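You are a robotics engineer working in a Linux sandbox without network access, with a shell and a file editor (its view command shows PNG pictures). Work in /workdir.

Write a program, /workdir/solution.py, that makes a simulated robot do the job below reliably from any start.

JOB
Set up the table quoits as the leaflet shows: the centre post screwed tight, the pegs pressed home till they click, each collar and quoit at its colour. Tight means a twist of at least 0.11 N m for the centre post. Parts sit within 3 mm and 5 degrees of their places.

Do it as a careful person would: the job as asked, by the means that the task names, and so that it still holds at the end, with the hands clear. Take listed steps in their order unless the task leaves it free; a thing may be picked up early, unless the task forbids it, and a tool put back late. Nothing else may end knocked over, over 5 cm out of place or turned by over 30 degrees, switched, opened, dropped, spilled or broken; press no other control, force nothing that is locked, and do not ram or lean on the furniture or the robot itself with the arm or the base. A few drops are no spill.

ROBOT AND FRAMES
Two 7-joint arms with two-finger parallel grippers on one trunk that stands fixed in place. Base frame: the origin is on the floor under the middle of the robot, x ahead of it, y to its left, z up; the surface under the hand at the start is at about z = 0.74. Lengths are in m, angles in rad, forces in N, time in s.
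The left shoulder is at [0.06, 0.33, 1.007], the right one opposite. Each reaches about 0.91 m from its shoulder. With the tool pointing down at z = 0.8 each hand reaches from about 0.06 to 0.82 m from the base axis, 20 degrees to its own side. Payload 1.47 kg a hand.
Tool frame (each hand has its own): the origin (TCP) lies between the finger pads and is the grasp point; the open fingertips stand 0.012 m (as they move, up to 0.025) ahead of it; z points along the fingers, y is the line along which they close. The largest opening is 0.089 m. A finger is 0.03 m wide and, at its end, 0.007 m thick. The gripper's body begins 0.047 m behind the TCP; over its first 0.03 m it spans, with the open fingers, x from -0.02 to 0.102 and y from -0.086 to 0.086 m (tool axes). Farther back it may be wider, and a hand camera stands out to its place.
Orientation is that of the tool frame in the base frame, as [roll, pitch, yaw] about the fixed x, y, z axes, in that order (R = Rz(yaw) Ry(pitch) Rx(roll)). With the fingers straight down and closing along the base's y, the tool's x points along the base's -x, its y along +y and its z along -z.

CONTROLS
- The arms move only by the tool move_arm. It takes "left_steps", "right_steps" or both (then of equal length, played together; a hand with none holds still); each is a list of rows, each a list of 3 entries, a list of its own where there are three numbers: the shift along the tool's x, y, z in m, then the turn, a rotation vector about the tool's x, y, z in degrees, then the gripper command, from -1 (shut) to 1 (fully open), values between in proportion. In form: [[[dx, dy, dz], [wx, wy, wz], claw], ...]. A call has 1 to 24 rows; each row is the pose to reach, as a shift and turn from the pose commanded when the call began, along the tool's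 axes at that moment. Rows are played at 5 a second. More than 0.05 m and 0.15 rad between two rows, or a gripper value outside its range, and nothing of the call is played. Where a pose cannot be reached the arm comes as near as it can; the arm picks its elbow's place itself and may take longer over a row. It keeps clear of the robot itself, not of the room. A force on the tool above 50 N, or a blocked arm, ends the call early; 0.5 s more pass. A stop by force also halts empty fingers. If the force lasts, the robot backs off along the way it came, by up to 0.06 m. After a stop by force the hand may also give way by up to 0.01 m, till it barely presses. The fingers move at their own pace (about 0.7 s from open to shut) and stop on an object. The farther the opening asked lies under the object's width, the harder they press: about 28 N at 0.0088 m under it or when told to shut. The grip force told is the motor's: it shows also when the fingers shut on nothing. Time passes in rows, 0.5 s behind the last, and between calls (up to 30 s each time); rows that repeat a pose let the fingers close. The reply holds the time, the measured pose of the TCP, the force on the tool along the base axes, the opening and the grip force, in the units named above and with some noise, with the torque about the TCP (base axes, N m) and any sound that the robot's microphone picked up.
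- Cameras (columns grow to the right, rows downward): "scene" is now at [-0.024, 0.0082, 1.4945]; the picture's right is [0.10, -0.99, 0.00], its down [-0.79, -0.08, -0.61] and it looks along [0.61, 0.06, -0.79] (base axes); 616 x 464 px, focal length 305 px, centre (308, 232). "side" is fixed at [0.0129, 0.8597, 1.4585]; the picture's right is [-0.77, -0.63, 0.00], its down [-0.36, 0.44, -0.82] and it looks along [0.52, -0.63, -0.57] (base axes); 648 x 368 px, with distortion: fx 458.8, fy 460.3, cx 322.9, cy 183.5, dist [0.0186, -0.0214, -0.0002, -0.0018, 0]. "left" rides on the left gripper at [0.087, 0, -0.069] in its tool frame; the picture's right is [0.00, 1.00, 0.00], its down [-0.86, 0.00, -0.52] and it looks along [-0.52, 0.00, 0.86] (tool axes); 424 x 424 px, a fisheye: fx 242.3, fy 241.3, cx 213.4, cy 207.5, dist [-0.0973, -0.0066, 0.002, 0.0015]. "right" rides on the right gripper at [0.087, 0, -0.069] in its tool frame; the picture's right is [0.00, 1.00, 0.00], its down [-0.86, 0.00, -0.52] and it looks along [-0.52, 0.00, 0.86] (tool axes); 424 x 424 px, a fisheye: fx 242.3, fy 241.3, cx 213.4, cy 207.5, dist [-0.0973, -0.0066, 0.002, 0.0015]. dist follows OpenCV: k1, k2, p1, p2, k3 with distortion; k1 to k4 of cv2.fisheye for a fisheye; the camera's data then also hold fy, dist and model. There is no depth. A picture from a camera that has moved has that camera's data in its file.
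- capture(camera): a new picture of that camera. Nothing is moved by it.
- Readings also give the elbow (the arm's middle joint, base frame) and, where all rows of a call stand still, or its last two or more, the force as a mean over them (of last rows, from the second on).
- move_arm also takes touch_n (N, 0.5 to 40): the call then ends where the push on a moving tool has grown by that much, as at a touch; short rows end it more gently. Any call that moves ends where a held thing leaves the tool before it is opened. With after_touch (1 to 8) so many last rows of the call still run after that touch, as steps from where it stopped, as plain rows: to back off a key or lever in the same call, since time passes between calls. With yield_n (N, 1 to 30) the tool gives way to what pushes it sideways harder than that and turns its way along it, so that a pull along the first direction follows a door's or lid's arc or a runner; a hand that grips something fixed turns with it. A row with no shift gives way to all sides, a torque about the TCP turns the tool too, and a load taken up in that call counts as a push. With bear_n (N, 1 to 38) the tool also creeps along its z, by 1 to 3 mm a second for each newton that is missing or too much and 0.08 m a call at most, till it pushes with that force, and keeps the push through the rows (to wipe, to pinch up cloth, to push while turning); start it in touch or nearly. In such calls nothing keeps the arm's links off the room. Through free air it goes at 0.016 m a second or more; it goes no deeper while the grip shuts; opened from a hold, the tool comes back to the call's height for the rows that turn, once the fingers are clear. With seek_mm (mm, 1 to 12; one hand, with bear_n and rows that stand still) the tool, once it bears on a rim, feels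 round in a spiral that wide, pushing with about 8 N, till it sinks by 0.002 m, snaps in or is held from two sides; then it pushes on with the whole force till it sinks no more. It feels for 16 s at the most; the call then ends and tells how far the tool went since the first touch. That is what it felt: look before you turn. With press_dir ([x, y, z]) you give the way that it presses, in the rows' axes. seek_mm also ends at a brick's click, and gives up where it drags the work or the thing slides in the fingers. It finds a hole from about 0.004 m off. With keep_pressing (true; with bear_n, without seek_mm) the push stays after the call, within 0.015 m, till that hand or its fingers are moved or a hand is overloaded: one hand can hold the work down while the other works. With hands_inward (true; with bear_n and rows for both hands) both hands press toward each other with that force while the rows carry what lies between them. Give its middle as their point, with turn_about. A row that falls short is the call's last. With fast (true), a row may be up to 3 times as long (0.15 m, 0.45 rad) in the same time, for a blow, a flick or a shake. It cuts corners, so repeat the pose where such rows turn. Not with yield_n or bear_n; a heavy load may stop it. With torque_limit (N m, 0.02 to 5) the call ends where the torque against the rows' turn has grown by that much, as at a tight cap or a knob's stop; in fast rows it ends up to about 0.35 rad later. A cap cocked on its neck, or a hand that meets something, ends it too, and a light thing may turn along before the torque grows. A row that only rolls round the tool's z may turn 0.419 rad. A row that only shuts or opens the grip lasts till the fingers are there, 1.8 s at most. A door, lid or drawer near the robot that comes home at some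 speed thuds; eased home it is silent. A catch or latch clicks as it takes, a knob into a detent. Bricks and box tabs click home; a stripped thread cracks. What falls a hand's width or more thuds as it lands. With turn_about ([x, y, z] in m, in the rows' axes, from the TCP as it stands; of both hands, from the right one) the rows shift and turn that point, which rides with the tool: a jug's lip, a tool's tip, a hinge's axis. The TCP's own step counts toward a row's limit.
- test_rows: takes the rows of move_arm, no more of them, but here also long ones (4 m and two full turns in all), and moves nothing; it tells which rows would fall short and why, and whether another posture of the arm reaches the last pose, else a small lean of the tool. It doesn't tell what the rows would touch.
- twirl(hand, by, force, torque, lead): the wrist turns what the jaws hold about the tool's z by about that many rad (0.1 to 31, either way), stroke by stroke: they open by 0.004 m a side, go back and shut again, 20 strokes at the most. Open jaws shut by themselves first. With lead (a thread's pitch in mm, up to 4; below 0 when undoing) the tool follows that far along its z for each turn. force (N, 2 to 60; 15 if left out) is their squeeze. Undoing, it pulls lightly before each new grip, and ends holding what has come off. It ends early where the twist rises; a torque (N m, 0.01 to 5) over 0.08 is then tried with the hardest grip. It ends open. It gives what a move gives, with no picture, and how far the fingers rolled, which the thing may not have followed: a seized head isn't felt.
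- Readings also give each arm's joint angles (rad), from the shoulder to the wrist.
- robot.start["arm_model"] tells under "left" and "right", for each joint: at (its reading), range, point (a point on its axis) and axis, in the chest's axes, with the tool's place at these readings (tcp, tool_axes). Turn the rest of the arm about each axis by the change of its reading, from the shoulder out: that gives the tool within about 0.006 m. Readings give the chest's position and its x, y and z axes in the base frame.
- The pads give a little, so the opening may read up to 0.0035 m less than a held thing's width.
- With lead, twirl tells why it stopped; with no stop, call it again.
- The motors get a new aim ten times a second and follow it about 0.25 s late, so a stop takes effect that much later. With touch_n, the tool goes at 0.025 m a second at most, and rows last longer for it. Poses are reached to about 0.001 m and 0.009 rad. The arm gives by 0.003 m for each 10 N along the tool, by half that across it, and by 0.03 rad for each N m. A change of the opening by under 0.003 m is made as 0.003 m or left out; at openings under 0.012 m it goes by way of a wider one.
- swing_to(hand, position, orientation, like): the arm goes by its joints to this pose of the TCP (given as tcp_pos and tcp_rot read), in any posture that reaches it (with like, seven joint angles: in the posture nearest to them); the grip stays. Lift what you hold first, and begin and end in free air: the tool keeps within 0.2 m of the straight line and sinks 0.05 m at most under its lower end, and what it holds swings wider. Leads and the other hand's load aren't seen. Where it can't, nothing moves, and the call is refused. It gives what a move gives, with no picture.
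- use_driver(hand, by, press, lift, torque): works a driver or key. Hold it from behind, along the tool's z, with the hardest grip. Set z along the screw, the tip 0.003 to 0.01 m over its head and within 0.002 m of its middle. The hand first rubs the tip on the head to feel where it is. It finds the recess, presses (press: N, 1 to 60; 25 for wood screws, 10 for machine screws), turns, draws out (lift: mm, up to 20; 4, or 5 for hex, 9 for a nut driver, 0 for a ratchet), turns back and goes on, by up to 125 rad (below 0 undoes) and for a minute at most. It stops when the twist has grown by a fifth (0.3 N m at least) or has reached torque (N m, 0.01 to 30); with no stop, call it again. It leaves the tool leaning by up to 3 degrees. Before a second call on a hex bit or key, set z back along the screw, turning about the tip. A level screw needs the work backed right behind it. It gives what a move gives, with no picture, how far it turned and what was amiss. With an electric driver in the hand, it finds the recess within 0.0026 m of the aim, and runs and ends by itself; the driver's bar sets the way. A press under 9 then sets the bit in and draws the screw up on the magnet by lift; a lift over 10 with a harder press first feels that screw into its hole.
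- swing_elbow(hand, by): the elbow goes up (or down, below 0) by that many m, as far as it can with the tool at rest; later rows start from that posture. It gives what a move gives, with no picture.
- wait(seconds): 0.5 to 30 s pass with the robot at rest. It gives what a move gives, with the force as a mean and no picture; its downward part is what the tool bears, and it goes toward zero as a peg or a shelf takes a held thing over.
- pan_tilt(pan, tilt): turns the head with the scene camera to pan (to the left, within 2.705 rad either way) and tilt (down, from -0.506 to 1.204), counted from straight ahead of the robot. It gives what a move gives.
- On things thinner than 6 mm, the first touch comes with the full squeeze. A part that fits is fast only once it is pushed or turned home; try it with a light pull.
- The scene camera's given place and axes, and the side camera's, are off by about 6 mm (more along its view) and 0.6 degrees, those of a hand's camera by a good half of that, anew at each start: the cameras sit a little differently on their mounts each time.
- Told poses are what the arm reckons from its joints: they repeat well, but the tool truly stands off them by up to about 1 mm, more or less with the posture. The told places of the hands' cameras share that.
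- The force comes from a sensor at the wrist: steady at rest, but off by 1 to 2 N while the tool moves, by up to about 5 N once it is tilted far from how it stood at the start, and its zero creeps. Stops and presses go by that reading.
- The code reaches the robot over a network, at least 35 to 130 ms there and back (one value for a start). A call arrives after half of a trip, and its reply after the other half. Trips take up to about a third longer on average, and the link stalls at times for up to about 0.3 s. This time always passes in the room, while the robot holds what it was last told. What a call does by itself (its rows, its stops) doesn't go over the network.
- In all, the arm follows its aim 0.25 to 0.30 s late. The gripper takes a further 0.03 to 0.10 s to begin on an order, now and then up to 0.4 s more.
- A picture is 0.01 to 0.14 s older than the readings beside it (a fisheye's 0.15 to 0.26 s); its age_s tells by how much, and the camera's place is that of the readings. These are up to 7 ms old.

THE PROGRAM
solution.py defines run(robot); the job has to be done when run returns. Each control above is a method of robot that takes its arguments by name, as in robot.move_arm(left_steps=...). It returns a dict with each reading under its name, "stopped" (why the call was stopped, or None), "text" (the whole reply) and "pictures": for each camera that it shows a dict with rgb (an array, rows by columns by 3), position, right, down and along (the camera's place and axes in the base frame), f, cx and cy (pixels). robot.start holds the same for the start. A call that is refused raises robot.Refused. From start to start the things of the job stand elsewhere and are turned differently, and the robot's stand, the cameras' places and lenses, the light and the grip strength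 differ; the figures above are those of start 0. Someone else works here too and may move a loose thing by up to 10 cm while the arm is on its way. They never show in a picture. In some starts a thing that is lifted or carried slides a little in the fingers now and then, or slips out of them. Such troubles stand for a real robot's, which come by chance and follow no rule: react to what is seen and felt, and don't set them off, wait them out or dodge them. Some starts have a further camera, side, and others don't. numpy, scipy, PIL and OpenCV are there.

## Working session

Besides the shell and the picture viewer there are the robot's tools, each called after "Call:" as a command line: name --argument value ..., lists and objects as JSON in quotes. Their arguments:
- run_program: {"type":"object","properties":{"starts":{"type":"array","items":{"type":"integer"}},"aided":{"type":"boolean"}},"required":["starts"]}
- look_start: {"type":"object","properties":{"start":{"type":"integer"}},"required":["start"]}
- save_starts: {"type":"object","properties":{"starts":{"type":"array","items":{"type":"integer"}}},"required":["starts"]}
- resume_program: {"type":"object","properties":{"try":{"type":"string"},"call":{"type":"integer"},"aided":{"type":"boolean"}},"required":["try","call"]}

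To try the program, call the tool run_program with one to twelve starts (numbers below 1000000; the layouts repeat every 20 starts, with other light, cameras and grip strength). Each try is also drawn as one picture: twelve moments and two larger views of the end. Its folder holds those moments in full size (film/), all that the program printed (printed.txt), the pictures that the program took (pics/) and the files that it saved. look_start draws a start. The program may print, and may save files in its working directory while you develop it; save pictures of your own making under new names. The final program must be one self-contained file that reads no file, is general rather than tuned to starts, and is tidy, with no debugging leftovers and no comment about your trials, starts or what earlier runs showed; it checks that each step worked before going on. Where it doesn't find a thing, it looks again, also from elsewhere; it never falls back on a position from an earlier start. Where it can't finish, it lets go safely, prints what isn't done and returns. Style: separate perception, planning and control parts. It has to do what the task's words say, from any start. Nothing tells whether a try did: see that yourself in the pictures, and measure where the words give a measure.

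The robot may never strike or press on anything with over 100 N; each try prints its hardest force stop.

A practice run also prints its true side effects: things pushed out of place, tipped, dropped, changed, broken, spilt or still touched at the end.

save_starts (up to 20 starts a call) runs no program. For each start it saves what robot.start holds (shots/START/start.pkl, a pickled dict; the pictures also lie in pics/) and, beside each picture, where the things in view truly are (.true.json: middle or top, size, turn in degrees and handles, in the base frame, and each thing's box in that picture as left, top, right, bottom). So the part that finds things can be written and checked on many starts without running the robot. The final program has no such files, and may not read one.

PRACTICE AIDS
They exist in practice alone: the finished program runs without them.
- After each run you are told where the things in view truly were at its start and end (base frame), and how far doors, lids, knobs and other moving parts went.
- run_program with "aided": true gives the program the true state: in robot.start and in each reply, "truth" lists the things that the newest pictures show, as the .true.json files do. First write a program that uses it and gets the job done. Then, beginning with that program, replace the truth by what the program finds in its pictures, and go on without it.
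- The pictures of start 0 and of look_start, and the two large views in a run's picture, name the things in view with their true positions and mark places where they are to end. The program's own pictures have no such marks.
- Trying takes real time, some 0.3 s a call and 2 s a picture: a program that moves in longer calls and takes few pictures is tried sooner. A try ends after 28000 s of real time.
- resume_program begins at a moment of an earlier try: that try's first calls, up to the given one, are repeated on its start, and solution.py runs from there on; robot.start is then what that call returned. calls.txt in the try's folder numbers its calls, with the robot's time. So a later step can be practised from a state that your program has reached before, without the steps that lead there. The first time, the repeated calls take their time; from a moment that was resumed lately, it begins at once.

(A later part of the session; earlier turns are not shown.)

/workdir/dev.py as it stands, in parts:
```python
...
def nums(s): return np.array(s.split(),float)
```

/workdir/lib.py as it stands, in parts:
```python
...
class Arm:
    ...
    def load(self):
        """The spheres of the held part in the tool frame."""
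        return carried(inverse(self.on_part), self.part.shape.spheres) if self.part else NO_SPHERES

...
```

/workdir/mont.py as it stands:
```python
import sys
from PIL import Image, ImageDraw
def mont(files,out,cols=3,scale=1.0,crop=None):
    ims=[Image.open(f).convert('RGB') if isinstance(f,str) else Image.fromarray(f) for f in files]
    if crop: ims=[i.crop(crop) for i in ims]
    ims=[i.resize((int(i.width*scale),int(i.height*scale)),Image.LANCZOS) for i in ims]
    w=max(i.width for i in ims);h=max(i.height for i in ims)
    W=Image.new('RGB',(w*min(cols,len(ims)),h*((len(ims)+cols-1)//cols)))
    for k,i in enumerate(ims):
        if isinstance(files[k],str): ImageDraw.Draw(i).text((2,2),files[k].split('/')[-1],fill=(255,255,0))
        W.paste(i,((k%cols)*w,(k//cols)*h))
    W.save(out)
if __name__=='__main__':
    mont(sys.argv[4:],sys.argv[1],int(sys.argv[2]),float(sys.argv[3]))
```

```bash
cd /workdir && cat src/60_job.py debug.py; cat dev.py replay.py
```

```text
# ----------------------------------------------------------------------------
# The job
# ----------------------------------------------------------------------------

ATTEMPTS = 7
STROKE = 4.6                       # how far the wrist turns the post at a time


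class Job(Handler):
    def height_over_seat(self, arm):
        return arm.held_pose[2, 3] - self.scene.target(arm.part)[2, 3]

    def overhead(self, part):
        """How high over its seat a part clears everything."""
        return OVERHEAD - underside(part.shape, self.scene.target(part))

    def relay(self, part):
        """Put a part down where a hand can take it on to its seat."""
        scene = self.scene
        lying_at = part.pose
        for skews in ((0.0,), np.radians([-8, 8, -14, 14])):
            for place in resting_places(scene, part):
                def choose(hands):
                    return transfer(scene, part, place, hands, skews)

                part.pose = place
                onward = transfer(scene, part, scene.target(part))
                part.pose = lying_at
                if onward and choose(HANDS):
                    return self.put_down(self.fetch(part, choose), place)
        raise Setback("no hand can take the %s" % part.name)

    def take(self, part):
        """The arm that holds a part so that it can bring it to its seat."""
        def choose(hands):
            return transfer(self.scene, part, self.scene.target(part), hands)

        if part.held:
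            return self.holder(part)
        if part.pose is None:
            raise Setback("the %s is not in sight" % part.name)
        if choose(HANDS) is None:
            self.relay(part)
        return self.fetch(part, choose)

    def lower(self, arm, goal, entered):
        """Lower the held part until it is at most so high above its seat; feel round where it meets a rim."""
        arm.feel(shifted(goal, -0.001 * UP), 4)
        for radius_mm in (4, 8):
            if self.height_over_seat(arm) > entered:
                arm.seek(radius_mm, 8)
        if self.height_over_seat(arm) > entered:
            raise Setback("the %s did not go in" % arm.part.name)

    def leave(self, arm):
        """Let go of a part at its seat, and look whether it has stayed there."""
        part = arm.part
        part.placings += 1
        arm.ease()
        arm.release(arm.opening + 0.012)
        self.scene.book(part, True)
        self.withdraw(arm)
        view = arm.look()
        if not self.scene.track_cross([view]):
            raise Setback("the cross is not where it was")
        if self.scene.shows_seated(part, [view]) is False:
            raise Setback("the %s does not seem to be at its place" % part.name)

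    def lay_upper_bar(self, part):
        arm = self.take(part)
        self.lower(arm, self.hover(arm, (0.08, 0.031)), 0.003)
        self.leave(arm)

    def stand_post(self, part):
        arm = self.take(part)
        self.lower(arm, self.hover(arm, (0.07, 0.022)), 0.008)
        self.leave(arm)

    def run_down(self, arm):
        """Turn the post with the fingers, bearing down on it so that the cross stays put; True once it gets stiff."""
        arm.set_opening(0.0)
        if abs(arm.opening - POST.width) > 0.005:
            raise Setback("the fingers did not meet the centre post")
        arm.bear(10)
        stiff = arm.roll(STROKE, torque_limit=0.08)
        arm.ease()
        arm.set_opening(0.034)
        return stiff

    def tighten(self, arm, start, push):
        """Turn the post under the palm, which bears more twist than the fingers; gives the twist that it stands."""
        if not arm.feel(shifted(start, -0.04 * UP), 3):
            raise Setback("the palm did not meet the centre post")
        arm.bear(push)
        arm.roll(STROKE - 0.5, torque_limit=1.7 * TIGHT)
        arm.bear(push)
        twists = [0.0, 0.0]
        while len(twists) < 9 and min(twists[-2:]) < 2 * TIGHT:
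            arm.step(roll=0.05)
            twists.append(arm.reading("torque")[2])
        arm.ease()
        return np.median(twists[-3:])

    def screw_post(self, post):
        arm = min(self.arms.values(), key=lambda arm: strain(arm.hand, post.pose @ hand_on(POST, 0.0, 0.0)))
        heading = bearing(arm.hand, post.pose[:3, 3]) + STROKE / 2
        on_post = hand_on(POST, heading, 0.0)
        arm.asked = 0.04
        self.travel(arm, shifted(on_post, post.pose[:3, 3] + 0.05 * UP))
        if not self.scene.track_cross([arm.look()]):
            raise Setback("the cross is not where it was")
        start = shifted(on_post, post.pose[:3, 3])

        def return_stroke():
            if arm.pose[2, 3] < start[2, 3] - 0.01:
                self.rise(arm, 0.008)
            arm.roll(arm.coordinates[3] - heading)
            arm.move(start)

        arm.move(shifted(start, 0.03 * UP))
        if arm.feel(start, 4):
            raise Setback("the fingers touched something above the centre post")
        for _ in range(5):
            stiff = self.run_down(arm)
            return_stroke()
            if stiff:
                break
        for push in (28, 28, 32, 36, 36, 36, 36, 36):
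            post.fast = self.tighten(arm, start, push) > 1.6 * TIGHT
            if post.fast:
                return self.withdraw(arm)
            return_stroke()
        raise Setback("the centre post does not get tight")

    def press(self, arm, deepest):
        """Push straight down until there is a click; True if there was one."""
        clicks = self.link.clicks
        for _ in range(24):
            if self.link.clicks > clicks or arm.force[2] > 42 or arm.pose[2, 3] < deepest:
                break
            arm.lean_in(0.003)
        arm.ease()
        return self.link.clicks > clicks

    def insert_peg(self, peg):
        arm = self.take(peg)
        goal = self.hover(arm, (self.overhead(peg), TENON + 0.008))
        self.lower(arm, goal, TENON - 0.0015)
        peg.fast = self.press(arm, goal[2, 3] - 0.004)
        self.leave(arm)

    def press_home(self, peg):
        """Press on the top of a peg with the shut fingertips."""
        hand, goal = fingertip_pose(self.scene, peg, apply(peg.pose, (0, 0, PEG.height / 2)))
        arm = self.arms[hand]
        arm.asked = 0.0
        self.travel(arm, shifted(goal, 0.025 * UP))
        if not arm.feel(shifted(goal, -0.003 * UP), 3):
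            raise Setback("the fingertips did not meet the %s" % peg.name)
        peg.fast = self.press(arm, goal[2, 3] - 0.004) or arm.pose[2, 3] < goal[2, 3] + 0.002
        self.withdraw(arm)
        if not peg.fast:
            raise Setback("the %s does not go home" % peg.name)

    def thread_ring(self, ring):
        arm = self.take(ring)
        goal = self.hover(arm, (self.overhead(ring), 0.02) if isinstance(ring.shape, Quoit) else (self.overhead(ring),))
        self.lower(arm, goal, 0.04)
        self.leave(arm)

    def to_do(self):
        """What is left of the leaflet's steps, in their order, as (words, action, part)."""
        scene = self.scene
        steps = [(scene.upper.seated, "lay the %s", self.lay_upper_bar, scene.upper),
                 (scene.post.seated, "stand the %s on the cross", self.stand_post, scene.post),
                 (scene.post.fast, "screw the %s tight", self.screw_post, scene.post)]
        for peg in scene.pegs:
            steps += [(peg.seated, "put in the %s", self.insert_peg, peg), (peg.fast, "press home the %s", self.press_home, peg)]
        steps += [(ring.seated, "put on the %s", self.thread_ring, ring) for ring in scene.collars + scene.quoits]
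        return [(words % part.name, action, part) for done, words, action, part in steps if not done]

    def recover(self, part):
        """After a setback: take the hands up and see how things stand."""
        for arm in self.arms.values():
            arm.ease()
            if arm.part is None and arm.asked == 0:
                arm.set_opening(arm.opening + 0.012)
            self.withdraw(arm)
        if part.held:
            self.look_for_cross(self.holder(part))
        else:
            self.survey(part)

    def work(self):
        """Do the steps; after a setback, look round and take up the first one that is not done."""
        failures = collections.Counter()
        troubled = None
        while max(failures.values(), default=0) < ATTEMPTS:
            words, action, part = (self.to_do() or [("inspect the cross", None, self.scene.cross)])[0]
            try:
                if troubled:
                    self.recover(troubled)
                    troubled = None
                elif action:
                    action(part)
                else:
                    self.inspect()
                    if not self.to_do():
                        return
                    raise Setback("something is not at its place")
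            except Setback as setback:
                print("Setback while trying to %s: %s." % (words, setback))
                failures[words] += 1
                troubled = troubled or part

    def finish(self):
        """Lay down whatever is still held, and take the hands away."""
        for arm in self.arms.values():
            arm.ease()
            self.withdraw(arm)
            self.park(arm)


def run(robot):
    job = Job(robot)
    try:
        job.get_bearings()
        job.work()
        job.finish()
    except Setback as setback:
        print("Stopped: %s." % setback)
    left = [words for words, _, _ in job.to_do()]
    print("Not done: %s." % "; ".join(left) if left else "The table quoits are set up.")


# ---- dev wrapper (not in the final file) ----
import pickle as _pickle, time as _time, traceback as _tb
np.set_printoptions(precision=4, suppress=True, linewidth=220)
_LOG = []; _TR = []; _STATE = {}
def _ps(T): return 'None' if T is None else '%s y%.1f l%.1f' % (T[:3, 3], np.degrees(yaw_of(T)), np.degrees(lean_of(T)))
def tr(*a):
    _TR.append('%d t%.0f ' % (len(_LOG), _STATE.get('t', 0)) + ' '.join(str(x) for x in a))
    if _STATE.get('echo'): print(_TR[-1])
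def _true(name, pose):
    T = _STATE.get('truth') or []
    key = {'lower bar': 'lower cross', 'upper bar': 'upper cross'}.get(name, 'peg' if name.startswith('peg') else name)
    c = [t for t in T if key in t['name']]
    if not c or pose is None: return ''
    t = min(c, key=lambda t: np.linalg.norm(np.array(t['centre']) - pose[:3, 3]))
    e = (pose[:3, 3] - t['centre']) * 1000 + (0, 0, 7 * (name == 'lower bar'))
    if np.linalg.norm(e) > 30: return '| -'
    return '| err %s y%s T%s' % (np.round(e, 1), t['yaw'], t['tilt'])
def _slide(r):
    T = r['truth']['things'] if isinstance(r['truth'], dict) else r['truth']
    for h, arm in _STATE['job'].arms.items():
        if arm.part is None: _STATE.pop('in' + h, None); continue
        P = frame(r[h + '_tcp_pos']); P[:3, :3] = Rotation.from_euler('xyz', r[h + '_tcp_rot']).as_matrix()
        key = {'upper bar': 'upper cross'}.get(arm.part.name, 'peg' if arm.part.shape is PEG else arm.part.name)
        c = [t for t in T if key in t['name'] and np.linalg.norm(np.array(t['centre']) - (P @ inverse(arm.on_part))[:3, 3]) < 0.025]
        if not c: continue
        t = min(c, key=lambda t: np.linalg.norm(np.array(t['centre']) - P[:3, 3]))
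        e = (apply(inverse(P), t['centre']) - inverse(arm.on_part)[:3, 3]) * 1000
        now = np.r_[e, t['tilt'] - np.degrees(lean_of(P @ inverse(arm.on_part)))]
        if 'in' + h not in _STATE or abs(now - _STATE['in' + h]).max() > 1.6:
            tr('  INHAND' if 'in' + h not in _STATE else '  SLIDE', arm.part.name, np.round(now, 1), 'F', r[h + '_force']); _STATE['in' + h] = now
class _Rec:
    def __init__(s, robot): s._r = robot; s.start = robot.start; s.Refused = robot.Refused
    def __getattr__(s, name):
        def f(**k):
            try: r = getattr(s._r, name)(**k)
            except s.Refused as e:
                _LOG.append((name, k, str(e))); raise
            q = dict(r); q['pictures'] = {c: {a: b for a, b in p.items() if a != 'rgb'} for c, p in r.get('pictures', {}).items()}
            _LOG.append((name, k, q))
            if 't' in r: _STATE['t'] = r['t']
            if name == 'capture' and 'truth' in r: _STATE['truth'] = r['truth']['things'] if isinstance(r['truth'], dict) else r['truth']
            ex = [l[:110] for l in r['text'].split('\n') if not l.startswith(('t:', 'left_', 'right_', 'chest', 'head', 'left joints', 'right joints', 'taken'))]
            if name == 'move_arm' and 'truth' in r and 'job' in _STATE: _slide(r)
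            if name == 'swing_to': tr('     . swing', k['hand'], r[k['hand'] + '_joint angles'], ex or '')
            if name == 'wait': tr('     . wait', r['left_force'], r['left_torque'], r['right_force'], ex or '')
            if name == 'move_arm':
                h = 'left' if 'left_steps' in k else 'right'
                opts = {a: b for a, b in k.items() if not a.endswith('steps') and a != 'press_dir'}
                F = np.array(r[h + '_force'])
                if ex or opts or np.linalg.norm(F) > 2.5 or len(k[h + '_steps']) in (1, 3):
                    tr('     .', h[0], opts or '', r[h + '_tcp_pos'], 'F', r[h + '_force'], 'Tz', r[h + '_torque'][2], 'w', r[h + '_gripper_width'], ex or '')
            return r
        return f
def _wrap(owner, name, after=None, before=None):
    f = getattr(owner, name) if owner else globals()[name]
    def g(*a, **k):
        if before: before(*a, **k)
        t = _time.process_time(); r = f(*a, **k)
        _STATE['dt'] = _time.process_time() - t
        if after: after(r, *a, **k)
        return r
    setattr(owner, name, g) if owner else globals().__setitem__(name, g)
_Fit0 = Fit.__init__
def _fit(self, *a, **k):
    _Fit0(self, *a, **k); _STATE['fit'] = self
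Fit.__init__ = _fit
def _m(): f = _STATE['fit']; return 'm%.2f/%d' % (f.match, f.expected)
_wrap(Scene, 'track_cross', lambda r, s, *a, **k: tr('  cross', r, _ps(s.cross.pose), _m(), _true('lower bar', s.cross.pose)))
_wrap(Scene, 'track', lambda r, s, p, v: tr('  track', p.name, r, _ps(p.pose), _m(), len(p.views), _true(p.name, p.pose)))
_wrap(Scene, 'find_parts', lambda r, s, plan: [tr('  found', p.name, _ps(p.pose)) for p in s.loose()] + [tr('  dt %.1f' % _STATE['dt'])])
_wrap(Scene, 'read_surroundings', lambda r, s, plan: tr('  leaflet', s.leaflet[:, :3].min(0, initial=9), s.leaflet[:, :3].max(0, initial=-9), 'trays %.3f' % (s.trays.sum() * Plan.cell ** 2)))
_wrap(Scene, 'shows_seated', lambda r, s, p, v: (r or p.seated) and tr('  seated', p.name, r, len(v), np.round((_STATE['fit'].pose - s.target(p))[:3, 3] * 1000, 1), 'l%.1f' % np.degrees(lean_of(_STATE['fit'].pose)), _m(), _true(p.name, _STATE['fit'].pose)))
_wrap(None, 'calibrate', lambda r, v, *a: tr('  calib', len(v), np.round(r[0][:3, 3] * 1000, 1), np.round(Rotation.from_matrix(r[0][:3, :3]).as_rotvec() * 1000, 1), _ps(r[1]), '%.2f' % r[2], _true('lower bar', r[1])))
_wrap(None, 'transfer', lambda g, s, p, *a, **k: tr('  transfer', p.name, g and (g.hand, np.round(coordinates(p.pose @ g.on_part, 0), 3), round(g.opening, 3), round(g.cost, 2)), 'dt %.1f' % _STATE['dt']))
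def _d(arm, f):
    d = inverse(arm.pose) @ f.pose @ arm.on_part
    c = (inverse(arm.pose) @ f.pose)[:3, 3] - inverse(arm.on_part)[:3, 3]
    return '%s r%.1f m%.2f/%d' % (np.round(c * 1000, 1), np.degrees(Rotation.from_matrix(d[:3, :3]).as_rotvec()[1]), f.match, f.expected)
_wrap(Handler, 'note_grip', None, lambda s, arm, a, b: tr('  held', arm.part.name, _d(arm, a), '|', _d(arm, b), 'true', np.round(_STATE.get('in' + arm.hand, []), 1), 'at', np.round(arm.coordinates, 2)))
for _n in ('fetch', 'put_down', 'survey', 'relay', 'screw_post', 'press', 'tighten', 'press_home', 'inspect', 'look_for_cross'):
    _wrap(Job, _n, None, (lambda n: lambda s, *a, **k: tr(n.upper(), *[x.name for x in a if isinstance(x, Part)]))(_n))
_S0 = Setback.__init__
def _sb(self, *a): _S0(self, *a); tr('SETBACK', *a)
Setback.__init__ = _sb
_J0 = Job.__init__
def _j(self, r): _J0(self, r); _STATE['job'] = self
Job.__init__ = _j
ATTEMPTS = 4
_run = run
def run(robot):
    try: _run(_Rec(robot))
    except Exception: print(_tb.format_exc()[-900:])
    finally:
        print('calls', len(_LOG), 't', _STATE.get('t'), 'cpu %.0f' % _time.process_time())
        open('trace.txt', 'w').write('\n'.join(_TR) + '\n')
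        _pickle.dump(({k: v for k, v in robot.start.items() if k != 'pictures'}, _LOG), open('log.pkl', 'wb'))
import pickle, json, glob, time, sys
import numpy as np, cv2
from PIL import Image
from replay import *
from mont import mont
np.set_printoptions(precision=4,suppress=True,linewidth=200)
def draw(view,items=(),scale=2,spheres=NO_SPHERES,crop=None,centre=None,marks=True):
    im=cv2.resize(np.clip(view.rgb*150,0,255).astype(np.uint8),None,fx=scale,fy=scale,interpolation=cv2.INTER_CUBIC)
    allp=[]
    for shape,pose in items:
        for g in shape.edges(apply(inverse(pose),view.pose[:3,3])):
            if not len(g[1]): continue
            X=apply(pose,g[1]); s=view.sees(X,spheres)
            for uv,k in zip(view.project(X),s):
                if marks: cv2.circle(im,tuple(int(round(v)) for v in (uv+.5)*scale-.5),1,(255,0,255) if k else (90,90,255),-1)
                allp.append(uv)
        if marks:
            e=Edges(view,shape,pose,2,spheres)
            for uv in e.targets: cv2.circle(im,tuple(int(round(v)) for v in (uv+.5)*scale-.5),1,(0,255,0),-1)
    if crop:
        c=(np.clip(np.mean(allp,0) if centre is None else view.project(np.array(centre)),crop,424-crop)*scale).astype(int); r=int(crop*scale); im=im[c[1]-r:c[1]+r,c[0]-r:c[0]+r]
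    return im
def ps(T): return '%s yaw %.1f lean %.1f'%(T[:3,3],np.degrees(yaw_of(T)),np.degrees(lean_of(T)))
def gray(a): return np.repeat(np.clip(a*255,0,255).astype(np.uint8)[...,None],3,2)
def top(a): return np.ascontiguousarray(a[::-1,::-1])
def run_views(n):
    """views of a run with calibrated cameras"""
    j=replay(n,45); V=views(n,{h:j.arms[h].camera for h in HANDS}); return j,V
import re
def calibrated(n):
    """views of a run with cameras calibrated as in the run (independent of the present code)"""
    cams={h:Camera() for h in HANDS}; V=views(n,cams)
    for l in open(folder(n)+'/trace.txt'):
        m=re.match(r'(\d+) t\d+ +calib \d+ \[(.*?)\] \[(.*?)\]',l)
        if m: V[int(m[1])].camera.mount=frame(np.array(m[2].split(),float)/1000,np.array(m[3].split(),float)/1000)
    return V
def events(n,pat):
    for l in open(folder(n)+'/trace.txt'):
        m=re.match(r'(\d+) t\d+ +'+pat,l)
        if m: yield int(m[1]),m,l
def nums(s): return np.array(s.split(),float)
"""replay.py RUN [upto]: run the current code against a run's recorded replies."""
import sys, pickle, glob, numpy as np
from PIL import Image
import dbg
from dbg import *
class Done(BaseException): pass
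def folder(n): return glob.glob('/workdir/runs/'+(n.replace('_','_start').rjust(0) if isinstance(n,str) and '_' in n else '%03d_*'%int(n)))[0]
_files={}
def picture(f,i,c,p):
    if f not in _files:
        log=pickle.load(open(f+'/log.pkl','rb'))[1]
        names=sorted((n for n in glob.glob(f+'/pics/*.png') if '/000_' not in n),key=lambda n:int(n.split('/')[-1].split('_')[0]))
        calls=[k for k,e in enumerate(log,1) if e[0]=='capture']
        if len(names)!=len(calls): print('picture count differs',len(names),len(calls))
        _files[f]=dict(zip(calls,names))
    return dict(p,rgb=np.array(Image.open(_files[f][i]).convert('RGB')))
class Fake:
    class Refused(Exception): pass
    def __init__(s,n,upto=None):
        s.f=folder(n); s.start,s.log=pickle.load(open(s.f+'/log.pkl','rb')); s.i=0; s.upto=upto or len(s.log)
    def __getattr__(s,name):
        def f(**k):
            if s.i>=s.upto: raise Done()
            n,a,r=s.log[s.i]; s.i+=1
            if n!=name or set(a)!=set(k): print('DIVERGED at',s.i,n,list(a),name,list(k)); raise Done()
            if isinstance(r,str): raise s.Refused(r)
            return dict(r,pictures={c:picture(s.f,s.i,c,p) for c,p in r['pictures'].items()})
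        return f
def replay(n,upto=None,echo=False):
    dbg._STATE['echo']=echo; dbg._LOG.clear()
    try: dbg._run(dbg._Rec(Fake(n,upto)))
    except Done: pass
    return dbg._STATE['job']
def views(n,cams=None):
    """{call: (View, truth)} of a run"""
    f=folder(n); last,log=pickle.load(open(f+'/log.pkl','rb')); cams=cams or {h:Camera() for h in HANDS}; out={}
    for i,(name,k,r) in enumerate(log,1):
        if isinstance(r,str): continue
        if 'left_tcp_pos' in r: last=r
        if name=='capture' and k['camera'] in HANDS:
            h=k['camera']; T=frame(last[h+'_tcp_pos']); T[:3,:3]=Rotation.from_euler('xyz',last[h+'_tcp_rot']).as_matrix()
            v=View(picture(f,i,h,r['pictures'][h]),cams[h],T,last[h+'_gripper_width']); v.hand=h; t=r.get('truth'); v.truth=t['things'] if isinstance(t,dict) else t; out[i]=v
    return out
if __name__=='__main__': replay(sys.argv[1],int(sys.argv[2]) if len(sys.argv)>2 else None,True)
```

```bash
cd /workdir; cat /tmp/q.py; cat /tmp/a.py; cat /tmp/b.py; cat mk.py ev.py; ls runs | tail -20; df -h /workdir | tail -1
```

```text
import sys,pickle,numpy as np
for f in sys.argv[1:]:
    s,log=pickle.load(open(f+'/log.pkl','rb'))
    for h in ('left','right'):
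        out=[]; last=None
        for i,(n,k,r) in enumerate(log,1):
            if isinstance(r,str) or 'left_tcp_pos' not in r: continue
            q=np.array(r[h+'_joint angles'])
            if n in('swing_to','swing_elbow') and k['hand']==h: out.append('S')
            if last is None or abs(q[2]-last)>0.35: out.append('%d:(%.1f %.1f %.1f)'%(i,*q[:3])); last=q[2]
        print(f[-7:],h[0],' '.join(out))
import sys; sys.path.insert(0,'/workdir')
from dev import *
D=[]; col={k:[] for k in ('ytop','yside','yq','wtop','wside','peg')}
for n in ('019_0','019_31','020_32','020_33','020_34','020_35'):
    V=calibrated(n)
    for i,m,l in list(events(n,r'track (peg|centre post).*?True \[(.*?)\]')):
        v=V[i]; p=nums(m[2]); c=[t for t in v.truth if t['name']==m[1] and np.linalg.norm(t['centre']-p)<0.01]
        if c: v.scores={}; D.append((m[1],v,np.array(c[0]['centre'])))
    for i,v in list(V.items())[:40]:
        def get(k,X):
            s=v.sees(X)
            if s.any(): col[k].append(np.median(sample(v.hsv,v.project(X[s])[None])[0],axis=0))
        for t in v.truth or []:
            c=np.array(t['centre']); d=v.pose[:3,3]-c
            if np.linalg.norm(d)>0.36 or t['tilt']>1: continue
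            h=unit(d*(1,1,0))
            if t['name']=='yellow collar':
                get('ytop',c+circle(.011,.0065))
                if np.hypot(*d[:2])>0.5*d[2]: get('yside',c+h*.014+grid([0],[0],[-.002,0]))
            if t['name']=='yellow quoit': get('yq',c+circle(.024,.003))
            if t['name']=='lower cross bar':
                get('wtop',c+grid([-.01,.01],[-.07,.07],[.003]))
                if abs(d[0])>0.4*d[2]: get('wside',c+grid([np.sign(d[0])*.018],[-.07,-.06,.06,.07],[-.007]))
            if t['name']=='peg': get('peg',c+grid([0],[0],[0,.01,.02]))
pickle.dump(D,open('/tmp/sticks.pkl','wb'))
for k,a in col.items():
    a=np.array(a); print(k,len(a),'h',np.percentile(a[:,0],(2,15,50,85,98)).round(0),'s',np.percentile(a[:,1],(2,15,50,85,98)).round(2),'h+40(s-.6)',np.percentile(a[:,0]+40*(a[:,1]-.6),(2,15,50,85,98)).round(0))
print(len(D))
import sys; sys.path.insert(0,'/workdir')
from dev import *
D=pickle.load(open('/tmp/sticks.pkl','rb'))
for prof in ([(0,.009),(.001,.004),(.0035,0)],[(0,.006),(.001,.003),(.003,0)],[(0,.005),(.001,.002),(.003,0)],[(0,.004),(.0008,.0015),(.0025,0)],[(0,.003),(.002,0)]):
  for name,r,h,t in (('peg',.007,.074,TENON),('centre post',.009,.084,0)):
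    S=Stick(r,h,t); S.shaft=np.vstack([circle(r,-h/2+t)]+[circle(r-a,h/2-b) for a,b in prof]); E=[]
    for nm,v,c in D:
        if nm!=name: continue
        rack=balls(c*(1,1,0)+circle(.008,.759,12),.004) if t else NO_SPHERES
        f=Fit(S,frame(c),[v],flat(.008,0,0,0),rack,6); g=Fit(S,frame(c),[v],flat(.008,0,.004,0),rack,6)
        d=unit((v.pose[:3,3]-c)*(1,1,0)); E.append(((f.pose[:3,3]-c)@d*1e3,(g.pose[2,3]-c[2])*1e3,f.match))
    E=np.array(E); print(prof,name,len(E),E.mean(0).round(2),E.std(0).round(2))
"""cache survey views of runs: mk.py 013_21 ..."""
from dev import *
for n in sys.argv[1:]:
    log=pickle.load(open(folder(n)+'/log.pkl','rb'))[1]
    caps=[k for k,e in enumerate(log,1) if e[0]=='capture']
    j=replay(n,caps[16]); V=views(n,{h:j.arms[h].camera for h in HANDS})
    vs=[V[i] for i in caps[:7]]
    T={}
    for v in vs:
        for t in v.truth or []: T[(t['name'],tuple(t['centre']))]=t
    pickle.dump((vs,list(T.values()),[V[i] for i in caps[7:17]]),open('cache/%s.pkl'%n,'wb'))
from dev import *
ims=[]
for f in sorted(glob.glob('cache/%s*'%(sys.argv[1] if len(sys.argv)>1 else ''))):
    vs,T,_=pickle.load(open(f,'rb'))
    for v in vs: v.scores={}
    t=time.time(); P=Plan(vs); S=Scene(); S.read_surroundings(P); ok=S.find_cross(P); S.find_parts(P)
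    dbg._STATE['truth']=T; out=[]
    pegs=np.array([t['centre'] for t in T if t['name']=='peg']); pegs=pegs[np.argsort(pegs[:,1])]
    dbg._STATE['truth']=T+[dict(name='peg',centre=list(2*pegs[0]-pegs[1]),yaw=0,tilt=0)]
    for p in S.parts:
        if p.pose is None: out.append(p.name+' MISSING'); continue
        key={'upper bar':'upper cross'}.get(p.name,'peg' if p.shape is PEG else p.name)
        tt=min((t for t in dbg._STATE['truth'] if key in t['name']),key=lambda t:np.linalg.norm(t['centre']-p.pose[:3,3]))
        e=(p.pose[:3,3]-tt['centre'])*1000; dl=np.degrees(lean_of(p.pose))-tt['tilt']
        if np.linalg.norm(e)>2.6 or abs(dl)>4: out.append('%s %s l%.0f/%d'%(p.name,np.round(e,1),np.degrees(lean_of(p.pose)),tt['tilt']))
    print(f[6:-4],ok,'leaf',S.leaflet[:,:2].min(0,initial=9),S.leaflet[:,1].max(initial=-9).round(2),'trays %.3f'%(S.trays.sum()*Plan.cell**2),len(P.standing()),'%.1fs'%(time.time()-t),out)
    im=np.dstack([S.trays*150+P.field*60,P.bare*120+P.field*60,(P.score('grey',TRAY)*200)]).astype(np.uint8)
    for c in P.standing(): cv2.circle(im,tuple(int(x) for x in ((c-Plan.corner)/Plan.cell)[::-1]),3,(255,255,255),1)
    for c in S.leaflet[::15,:2]: cv2.circle(im,tuple(int(x) for x in ((c-Plan.corner)/Plan.cell)[::-1]),2,(255,255,0),1)
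    ims.append(top(im))
mont(ims[:12],'pics/m.png',3,0.7)
013_start22
013_start23
013_start24
013_start25
013_start26
013_start27
013_start28
013_start29
013_start30
014_start23
015_start23
016_start23
017_start23
018_start23
019_start0
019_start31
020_start32
020_start33
020_start34
020_start35
/dev/vda        252G  2.8G   79G   4% /
```

```bash
cd /workdir && python3 - <<'E'
import re
s=open('/tmp/a.py').read()
s=s.replace("p=nums(m[2]); c=[t for t in v.truth if t['name']==m[1]","p=nums(m[3]); c=[t for t in v.truth if t['name']==m[2]").replace("D.append((m[1],v","D.append((m[2],v")
open('/tmp/a.py','w').write(s)
E
time python3 /tmp/a.py && time python3 /tmp/b.py
```

```text
ytop 133 h [36. 44. 45. 46. 47.] s [0.51 0.61 0.68 0.71 0.76] h+40(s-.6) [33. 45. 48. 50. 51.]
yside 118 h [35. 41. 43. 47. 57.] s [0.48 0.68 0.8  0.85 0.89] h+40(s-.6) [32. 47. 51. 54. 58.]
yq 21 h [44. 45. 45. 46. 46.] s [0.69 0.71 0.73 0.75 0.76] h+40(s-.6) [49. 50. 50. 51. 52.]
wtop 166 h [35. 36. 37. 38. 39.] s [0.42 0.44 0.46 0.5  0.53] h+40(s-.6) [29. 30. 31. 33. 34.]
wside 64 h [37. 38. 40. 43. 67.] s [0.29 0.42 0.48 0.52 0.6 ] h+40(s-.6) [33. 34. 35. 37. 55.]
peg 203 h [34. 35. 36. 42. 67.] s [0.18 0.37 0.53 0.59 0.62] h+40(s-.6) [30. 32. 34. 36. 50.]
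40
[(0, 0.009), (0.001, 0.004), (0.0035, 0)] peg 28 [-1.8   0.55  0.92] [1.03 1.12 0.06]
[(0, 0.009), (0.001, 0.004), (0.0035, 0)] centre post 12 [-0.06 -0.15  0.98] [0.9  0.61 0.02]
[(0, 0.006), (0.001, 0.003), (0.003, 0)] peg 28 [-1.04 -0.44  0.93] [1.02 1.01 0.07]
[(0, 0.006), (0.001, 0.003), (0.003, 0)] centre post 12 [ 0.47 -1.8   0.98] [0.94 0.69 0.02]
[(0, 0.005), (0.001, 0.002), (0.003, 0)] peg 28 [-0.47 -1.06  0.93] [1.03 0.98 0.07]
[(0, 0.005), (0.001, 0.002), (0.003, 0)] centre post 12 [ 0.9  -2.95  0.99] [1.03 0.82 0.01]
[(0, 0.004), (0.0008, 0.0015), (0.0025, 0)] peg 28 [ 0.16 -1.7   0.92] [1.03 0.91 0.07]
[(0, 0.004), (0.0008, 0.0015), (0.0025, 0)] centre post 12 [ 1.42 -4.23  0.96] [1.16 0.9  0.02]
[(0, 0.003), (0.002, 0)] peg 28 [ 0.14 -1.81  0.92] [1.03 0.94 0.07]
[(0, 0.003), (0.002, 0)] centre post 12 [ 1.48 -4.19  0.94] [1.13 0.81 0.04]
real	0m6.702s
user	0m5.925s
sys	0m0.854s

real	0m6.740s
user	0m6.734s
sys	0m0.137s
```

```bash
cd /workdir && python3 /tmp/q.py runs/020_* runs/019_*
```

```text
start32 l 1:(0.4 -0.6 -0.7) 10:(1.4 -0.7 -1.9) 16:(0.9 -0.1 -0.2) 26:(0.2 0.4 0.3) 53:(-0.3 0.4 0.7) 88:(0.1 0.4 0.3) 94:(-0.5 0.8 1.1) 97:(0.1 0.5 0.3) 101:(-0.5 0.9 1.1) 104:(0.1 0.5 0.3) 108:(-0.5 0.8 1.1) 111:(0.0 0.5 0.3) 115:(-0.6 0.9 1.1) 119:(0.1 0.5 0.3) 123:(-0.6 0.9 1.1) 126:(0.1 0.5 0.3) 133:(-0.3 0.7 0.7) 265:(-0.9 0.8 0.4) 269:(-0.4 0.5 0.8) 276:(-0.6 0.2 0.4) 304:(-0.4 0.2 0.8) 318:(-0.6 0.4 0.5) 347:(0.1 0.6 0.8) 389:(-1.0 -0.4 0.4)
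start32 r 1:(0.4 -0.0 0.1) 5:(-0.1 0.0 -0.3) 7:(0.2 0.2 0.5) 9:(-0.0 -0.5 -0.5) 32:(0.7 1.0 0.1) 38:(0.8 1.0 -0.3) 42:(0.7 -0.8 -1.0) 390:(2.5 -0.6 -2.1) 400:(3.1 -1.3 -1.6) 415:(1.4 -1.5 -0.9)
start33 l 1:(-0.2 -0.4 -0.3) 16:(0.1 -0.1 0.5) 26:(0.2 1.0 0.9) 30:(-2.5 0.7 2.3) S 32:(-0.6 -0.4 -0.0) 45:(-0.5 -0.1 0.7) 51:(-0.6 -0.4 -0.0) 63:(-0.5 -0.2 1.1) 108:(-2.2 1.1 2.1) S 109:(-0.6 -0.4 -0.0) 215:(-0.3 0.4 0.4) 248:(0.1 0.5 -0.1) 258:(0.5 0.5 0.3) 345:(-0.2 -0.4 -0.3) 358:(0.1 -0.1 0.5)
start33 r 1:(1.4 -0.5 -0.9) 5:(1.3 -0.5 -1.6) 7:(0.9 0.2 -0.3) 9:(0.7 -0.8 -0.9) 33:(2.9 -0.9 -2.0) 43:(2.0 0.4 -2.7) S 44:(-0.6 -0.4 -0.0) 54:(0.0 0.2 0.7) 56:(-0.2 -0.4 -0.3) 110:(0.4 0.6 0.1) 118:(1.0 0.8 -0.7) 121:(0.4 0.6 0.1) 126:(1.0 0.8 -0.7) 130:(0.4 0.6 0.1) 135:(1.0 0.8 -0.8) 138:(0.4 0.6 0.1) 143:(1.1 0.8 -0.8) 146:(0.4 0.6 0.1) 151:(1.1 0.8 -0.8) 155:(0.4 0.6 0.1) 163:(0.8 0.7 -0.3) 179:(0.4 -0.6 -0.8) 346:(1.3 -0.7 -1.5) 348:(1.2 0.2 -0.5) 350:(0.8 -0.9 -1.0) S 351:(-0.6 -0.4 -0.0)
start34 l 1:(0.1 -0.5 -0.5) 16:(0.4 -0.1 0.2) 26:(-0.0 0.7 0.7) 97:(0.2 0.6 0.3) 103:(-0.3 1.0 1.1) 106:(0.2 0.7 0.3) 111:(-0.3 1.0 1.1) 115:(0.2 0.7 0.3) 120:(-0.3 1.0 1.1) 124:(0.2 0.7 0.3) 128:(-0.3 1.0 1.1) 131:(0.2 0.6 0.3) 136:(-0.3 1.0 1.1) 140:(0.2 0.7 0.3) 147:(-0.1 0.8 0.7) 163:(0.2 0.7 0.3) 188:(-0.6 0.5 0.8) 215:(-0.4 0.4 0.4) 309:(-0.6 0.3 -0.0) 315:(-0.8 -0.3 1.3) 317:(-1.4 -0.3 2.0) 319:(-2.0 -0.8 2.5)
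start34 r 1:(1.4 -0.5 -0.8) 5:(1.3 -0.5 -1.6) 7:(0.9 0.2 -0.3) 9:(0.7 -0.8 -1.0) 32:(0.8 0.8 -0.2) 38:(1.0 0.9 -0.7) S 43:(-0.6 -0.4 -0.0) 306:(0.0 0.2 0.7) 308:(-0.2 -0.4 -0.3)
start35 l 1:(-0.4 -0.4 -0.1) 16:(-0.1 -0.1 0.7) 26:(-0.1 1.0 1.2) 30:(-2.4 0.9 2.2) S 32:(-0.6 -0.4 -0.0) 97:(0.1 0.8 0.7) 101:(0.6 0.7 -0.1) 106:(0.1 0.8 0.7) 110:(0.6 0.7 -0.1) 116:(0.0 0.9 0.7) 120:(0.6 0.7 -0.1) 125:(0.0 0.8 0.7) 129:(0.6 0.7 -0.1) 134:(0.0 0.9 0.8) 138:(0.6 0.7 -0.1) 145:(0.3 0.8 0.3) 189:(0.1 0.4 -0.0) 235:(-0.3 0.3 -0.4) 241:(0.0 -0.1 0.6)
start35 r 1:(1.1 -0.6 -0.4) 5:(0.5 0.0 -0.8) 7:(0.6 0.2 0.1) 9:(0.4 -0.6 -0.8) 35:(0.8 0.5 -0.5) 39:(1.1 0.9 -1.0) 43:(2.0 0.5 -2.7) S 44:(-0.6 -0.4 -0.0) 232:(0.1 0.2 0.7) 234:(-0.2 -0.4 -0.3)
_start0 l 1:(0.1 -0.5 -0.5) 16:(0.4 -0.1 0.2) 26:(-0.0 0.7 0.7) 82:(0.2 0.6 0.3) 90:(-0.3 1.0 1.1) 93:(0.2 0.6 0.3) 97:(-0.3 1.0 1.1) 100:(0.2 0.7 0.3) 104:(-0.3 1.0 1.1) 107:(0.2 0.6 0.3) 111:(-0.3 1.0 1.1) 115:(0.2 0.6 0.3) 119:(-0.3 1.0 1.1) 122:(0.2 0.7 0.3) 128:(-0.1 0.8 0.7) 143:(0.2 0.7 0.3) 188:(-0.6 0.5 0.8) 218:(-0.4 0.5 0.4) 250:(-0.2 0.3 0.8) 269:(-0.8 -0.4 0.2) 281:(-0.9 -0.6 1.4) 283:(-1.3 -0.4 1.9) 285:(-0.5 -0.4 -0.1) 304:(1.2 0.4 -0.9) S 309:(-0.6 -0.4 -0.0) 321:(-0.5 -0.1 1.1) 325:(-0.5 -0.4 -0.1) 344:(1.3 0.4 -1.0) 348:(1.8 -1.0 -1.5) 413:(1.2 -1.5 -0.9) 422:(1.0 -1.7 -1.4) 430:(1.1 0.3 -0.6) 442:(1.4 -1.0 -1.7) 448:(1.0 -0.1 -0.4)
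_start0 r 1:(1.0 -0.2 -0.5) 5:(0.5 0.0 -0.9) 7:(0.7 0.2 0.0) 9:(0.5 -0.6 -0.8) 34:(0.8 0.6 -0.4) 38:(1.0 1.0 -0.9) 42:(2.0 0.4 -2.7) S 43:(-0.6 -0.4 -0.0) 272:(0.0 0.2 0.7) 274:(-0.2 -0.4 -0.3) 286:(0.1 -0.1 -0.8) 290:(1.4 0.7 -1.2) 292:(2.3 1.0 -1.7) 296:(2.0 0.4 -2.7) S 297:(-0.6 -0.4 -0.0) 312:(0.1 0.2 0.7) 314:(-0.2 -0.4 -0.3) 326:(0.1 -0.1 -0.8) 330:(1.4 0.7 -1.2) 332:(2.3 1.0 -1.7) 336:(2.0 0.4 -2.7) S 337:(-0.6 -0.4 -0.0) 417:(0.0 0.2 0.7) 419:(-0.2 -0.4 -0.3) 439:(0.4 0.2 0.3) 441:(0.1 -0.5 -0.6)
start31 l 1:(-0.0 -0.4 -0.5) 16:(0.4 -0.1 0.2) 26:(-0.0 0.8 0.7) 44:(-1.1 0.4 1.0) 153:(-0.1 0.9 0.7) 178:(0.0 1.0 1.0) 199:(-2.3 1.0 2.1) S 200:(-0.6 -0.4 -0.0) 212:(-0.4 -0.1 1.0) 227:(-2.2 1.0 2.1) 234:(-1.8 1.4 1.7) 244:(-2.2 1.2 2.1) 259:(-1.3 1.5 1.8)
start31 r 1:(1.5 -0.4 -0.9) 5:(1.3 -0.5 -1.6) 7:(1.0 0.2 -0.3) 9:(0.7 -0.8 -1.0) 32:(0.7 1.0 -0.1) 38:(0.7 1.1 -0.5) 42:(0.7 -0.9 -1.0) S 43:(-0.6 -0.4 -0.0) 203:(0.0 0.2 0.7) 205:(-0.2 -0.4 -0.3) 231:(0.4 0.2 0.4) 233:(0.1 -0.5 -0.6) 245:(0.7 -0.5 -1.3) 247:(1.9 -0.6 -2.1) 253:(2.0 0.5 -1.1) S 256:(-0.6 -0.4 -0.0)
```

```bash
cd /workdir && cat > /tmp/e.py <<'E'
import sys,pickle,numpy as np
np.set_printoptions(precision=2,suppress=True,linewidth=200)
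f,h,a,b=sys.argv[1:5]
s,log=pickle.load(open(f+'/log.pkl','rb'))
for i,(n,k,r) in enumerate(log,1):
    if not int(a)<=i<=int(b) or isinstance(r,str) or 'left_tcp_pos' not in r: continue
    if h+'_steps' in k or k.get('hand')==h: print(i,n[:5],np.array(r[h+'_tcp_pos']),np.array(r[h+'_tcp_rot']),'q',np.array(r[h+'_joint angles']),'e',np.array(r[h+'_elbow']))
E
python3 /tmp/e.py runs/019_start0 right 270 297; echo; python3 /tmp/e.py runs/020_start33 left 20 66; python3 - <<'E'
import pickle
s,log=pickle.load(open('/workdir/runs/020_start33/log.pkl','rb'))
m=s['arm_model']['right']
print(m if not isinstance(m,dict) else {k:(v if k!='joints' else [j['range'] for j in v]) for k,v in m.items()})
E
```

```text
270 move_ [ 0.54 -0.41  0.94] [ 3.14 -0.54  1.  ] q [-0.27  0.02 -0.09  2.19  0.68  0.93 -1.78] e [ 0.12 -0.35  1.3 ]
272 move_ [ 0.53 -0.07  0.94] [ 3.14 -0.54 -0.7 ] q [ 0.04  0.24  0.7   1.97 -0.81  1.06  1.86] e [ 0.17 -0.29  1.28]
274 move_ [ 0.36 -0.53  1.  ] [-3.14  0.    0.  ] q [-0.22 -0.41 -0.31  2.33 -0.13  1.22 -0.46] e [-0.01 -0.33  1.29]
286 move_ [ 0.45 -0.55  0.94] [ 3.14 -0.54  0.7 ] q [ 0.07 -0.13 -0.77  2.32  0.58  0.9  -1.77] e [ 0.06 -0.37  1.3 ]
288 move_ [ 0.67 -0.47  0.94] [ 3.14 -0.54  0.7 ] q [ 0.11  0.45 -0.57  1.72  0.91  0.97 -1.6 ] e [ 0.23 -0.34  1.25]
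290 move_ [ 0.65 -0.17  0.94] [-3.13 -0.54 -0.7 ] q [ 1.4   0.72 -1.22  1.84  0.29  0.73  0.89] e [ 0.14 -0.14  1.22]
292 move_ [ 0.44 -0.18  0.93] [ 3.14 -0.8  -0.89] q [ 2.34  1.   -1.71  2.46  0.27  0.8   1.29] e [-0.07 -0.12  1.17]
294 move_ [0.43 0.05 0.93] [-3.14 -0.8  -0.61] q [ 2.24  1.04 -1.46  1.94  0.28  0.97  1.37] e [-0.06 -0.1   1.15]
296 move_ [ 0.36 -0.53  1.  ] [-3.14  0.   -0.01] q [ 2.01  0.45 -2.67  2.33  0.21  1.23 -0.77] e [ 0.05 -0.24  1.29]
297 swing [ 0.36 -0.53  1.  ] [-3.14  0.   -0.01] q [-0.56 -0.39 -0.02  2.33 -0.01  1.21 -0.57] e [ 0.01 -0.3   1.3 ]

20 move_ [ 0.63 -0.01  0.89] [-3.14  0.    0.99] q [ 0.25  0.82  0.5   1.14 -0.38  1.26  1.71] e [0.29 0.25 1.17]
22 move_ [ 0.57 -0.06  0.86] [ 3.14 -0.54  0.2 ] q [ 0.41  0.56  0.4   1.76 -0.99  0.77  1.63] e [0.23 0.23 1.23]
24 move_ [ 0.64 -0.07  0.88] [ 3.14 -0.   -0.6 ] q [ 0.34  1.06  0.64  0.79 -0.56  1.42  0.19] e [0.31 0.21 1.11]
26 move_ [ 0.59 -0.08  0.89] [-3.14  0.   -2.2 ] q [ 0.17  0.96  0.91  1.11 -0.72  1.37 -1.22] e [0.31 0.24 1.15]
28 move_ [ 0.55 -0.06  0.92] [-3.14 -0.   -3.  ] q [-0.02  0.87  1.11  1.34 -0.77  1.38 -1.94] e [0.3  0.29 1.18]
30 move_ [0.37 0.49 1.  ] [-3.14  0.   -0.18] q [-2.49  0.75  2.25  2.33 -0.57  1.38 -0.14] e [-0.06  0.47  1.24]
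31 move_ [0.36 0.53 1.  ] [-3.14  0.    0.  ] q [-2.56  0.73  2.23  2.29 -0.57  1.39 -0.06] e [-0.06  0.46  1.25]
32 swing [0.36 0.53 1.  ] [3.14 0.   0.  ] q [-0.56 -0.4  -0.02  2.33 -0.01  1.21 -0.58] e [0.01 0.3  1.3 ]
45 move_ [0.47 0.25 0.88] [-3.14 -0.01  1.71] q [-0.54 -0.05  0.73  2.35  0.04  0.83  1.87] e [0.1  0.31 1.3 ]
47 move_ [0.47 0.25 0.88] [-3.14 -0.01  1.71] q [-0.54 -0.05  0.73  2.35  0.04  0.83  1.87] e [0.1  0.31 1.3 ]
48 move_ [0.47 0.25 0.8 ] [-3.14 -0.01  1.71] q [-0.5   0.17  0.69  2.42 -0.2   0.6   2.05] e [0.15 0.35 1.29]
50 move_ [0.47 0.25 0.88] [-3.14 -0.01  1.71] q [-0.53 -0.06  0.72  2.35  0.04  0.83  1.87] e [0.1  0.31 1.3 ]
51 move_ [0.36 0.53 1.  ] [-3.14 -0.   -0.  ] q [-0.56 -0.39 -0.02  2.33 -0.01  1.2  -0.58] e [0.  0.3 1.3]
57 move_ [0.57 0.6  0.94] [ 3.14 -0.55 -0.7 ] q [-0.54  0.31 -0.13  1.83  0.69  1.01 -1.74] e [0.17 0.41 1.27]
59 move_ [0.46 0.52 0.93] [ 3.14 -0.8  -0.9 ] q [-0.65  0.05 -0.14  2.23  0.89  1.18 -2.19] e [0.11 0.38 1.3 ]
61 move_ [0.6  0.4  0.94] [-3.14 -0.54 -1.  ] q [-0.36  0.19  0.06  1.99  0.66  0.92 -1.71] e [0.16 0.36 1.29]
63 move_ [0.47 0.22 0.93] [ 3.14 -0.8   1.  ] q [-0.51 -0.15  1.09  2.38 -0.81  1.02  2.09] e [0.07 0.28 1.3 ]
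65 move_ [0.53 0.11 0.94] [ 3.14 -0.55  0.7 ] q [-0.42  0.28  1.14  2.04 -0.93  1.09  1.9 ] e [0.17 0.33 1.28]
{'at': [1.44827, -0.49375, -0.85521, 2.0848, -0.37298, 1.40674, -2.42164], 'range': [[-3.05433, 3.05433], [-2.02458, 2.05949], [-3.05433, 3.05433], [-0.05236, 3.15905], [-3.05433, 3.05433], [-1.65806, 3.10669], [-3.05433, 3.05433]], 'point': [[0.06, -0.33, 0.0], [0.06, -0.33, 0.0], [0.043, -0.4678, 0.258], [0.0861, -0.4426, 0.2743], [0.3676, -0.2333, 0.2901], [0.3676, -0.2333, 0.2901], [0.425, -0.1833, 0.1932]], 'axis': [[0.0, 0.0, 1.0], [-0.9925, 0.1222, 0.0], [-0.0579, -0.4704, 0.8805], [-0.5699, 0.7398, 0.3577], [0.7423, 0.6502, -0.1621], [-0.6591, 0.752, -0.0019], [0.0022, -0.0007, -1.0]], 'slides': [False, False, False, False, False, False, False], 'tcp': [0.4253, -0.1834, 0.0434], 'tool_axes': [[-1.0, 0.0003, -0.0022], [0.0003, 1.0, -0.0006], [0.0022, -0.0007, -1.0]]}
```

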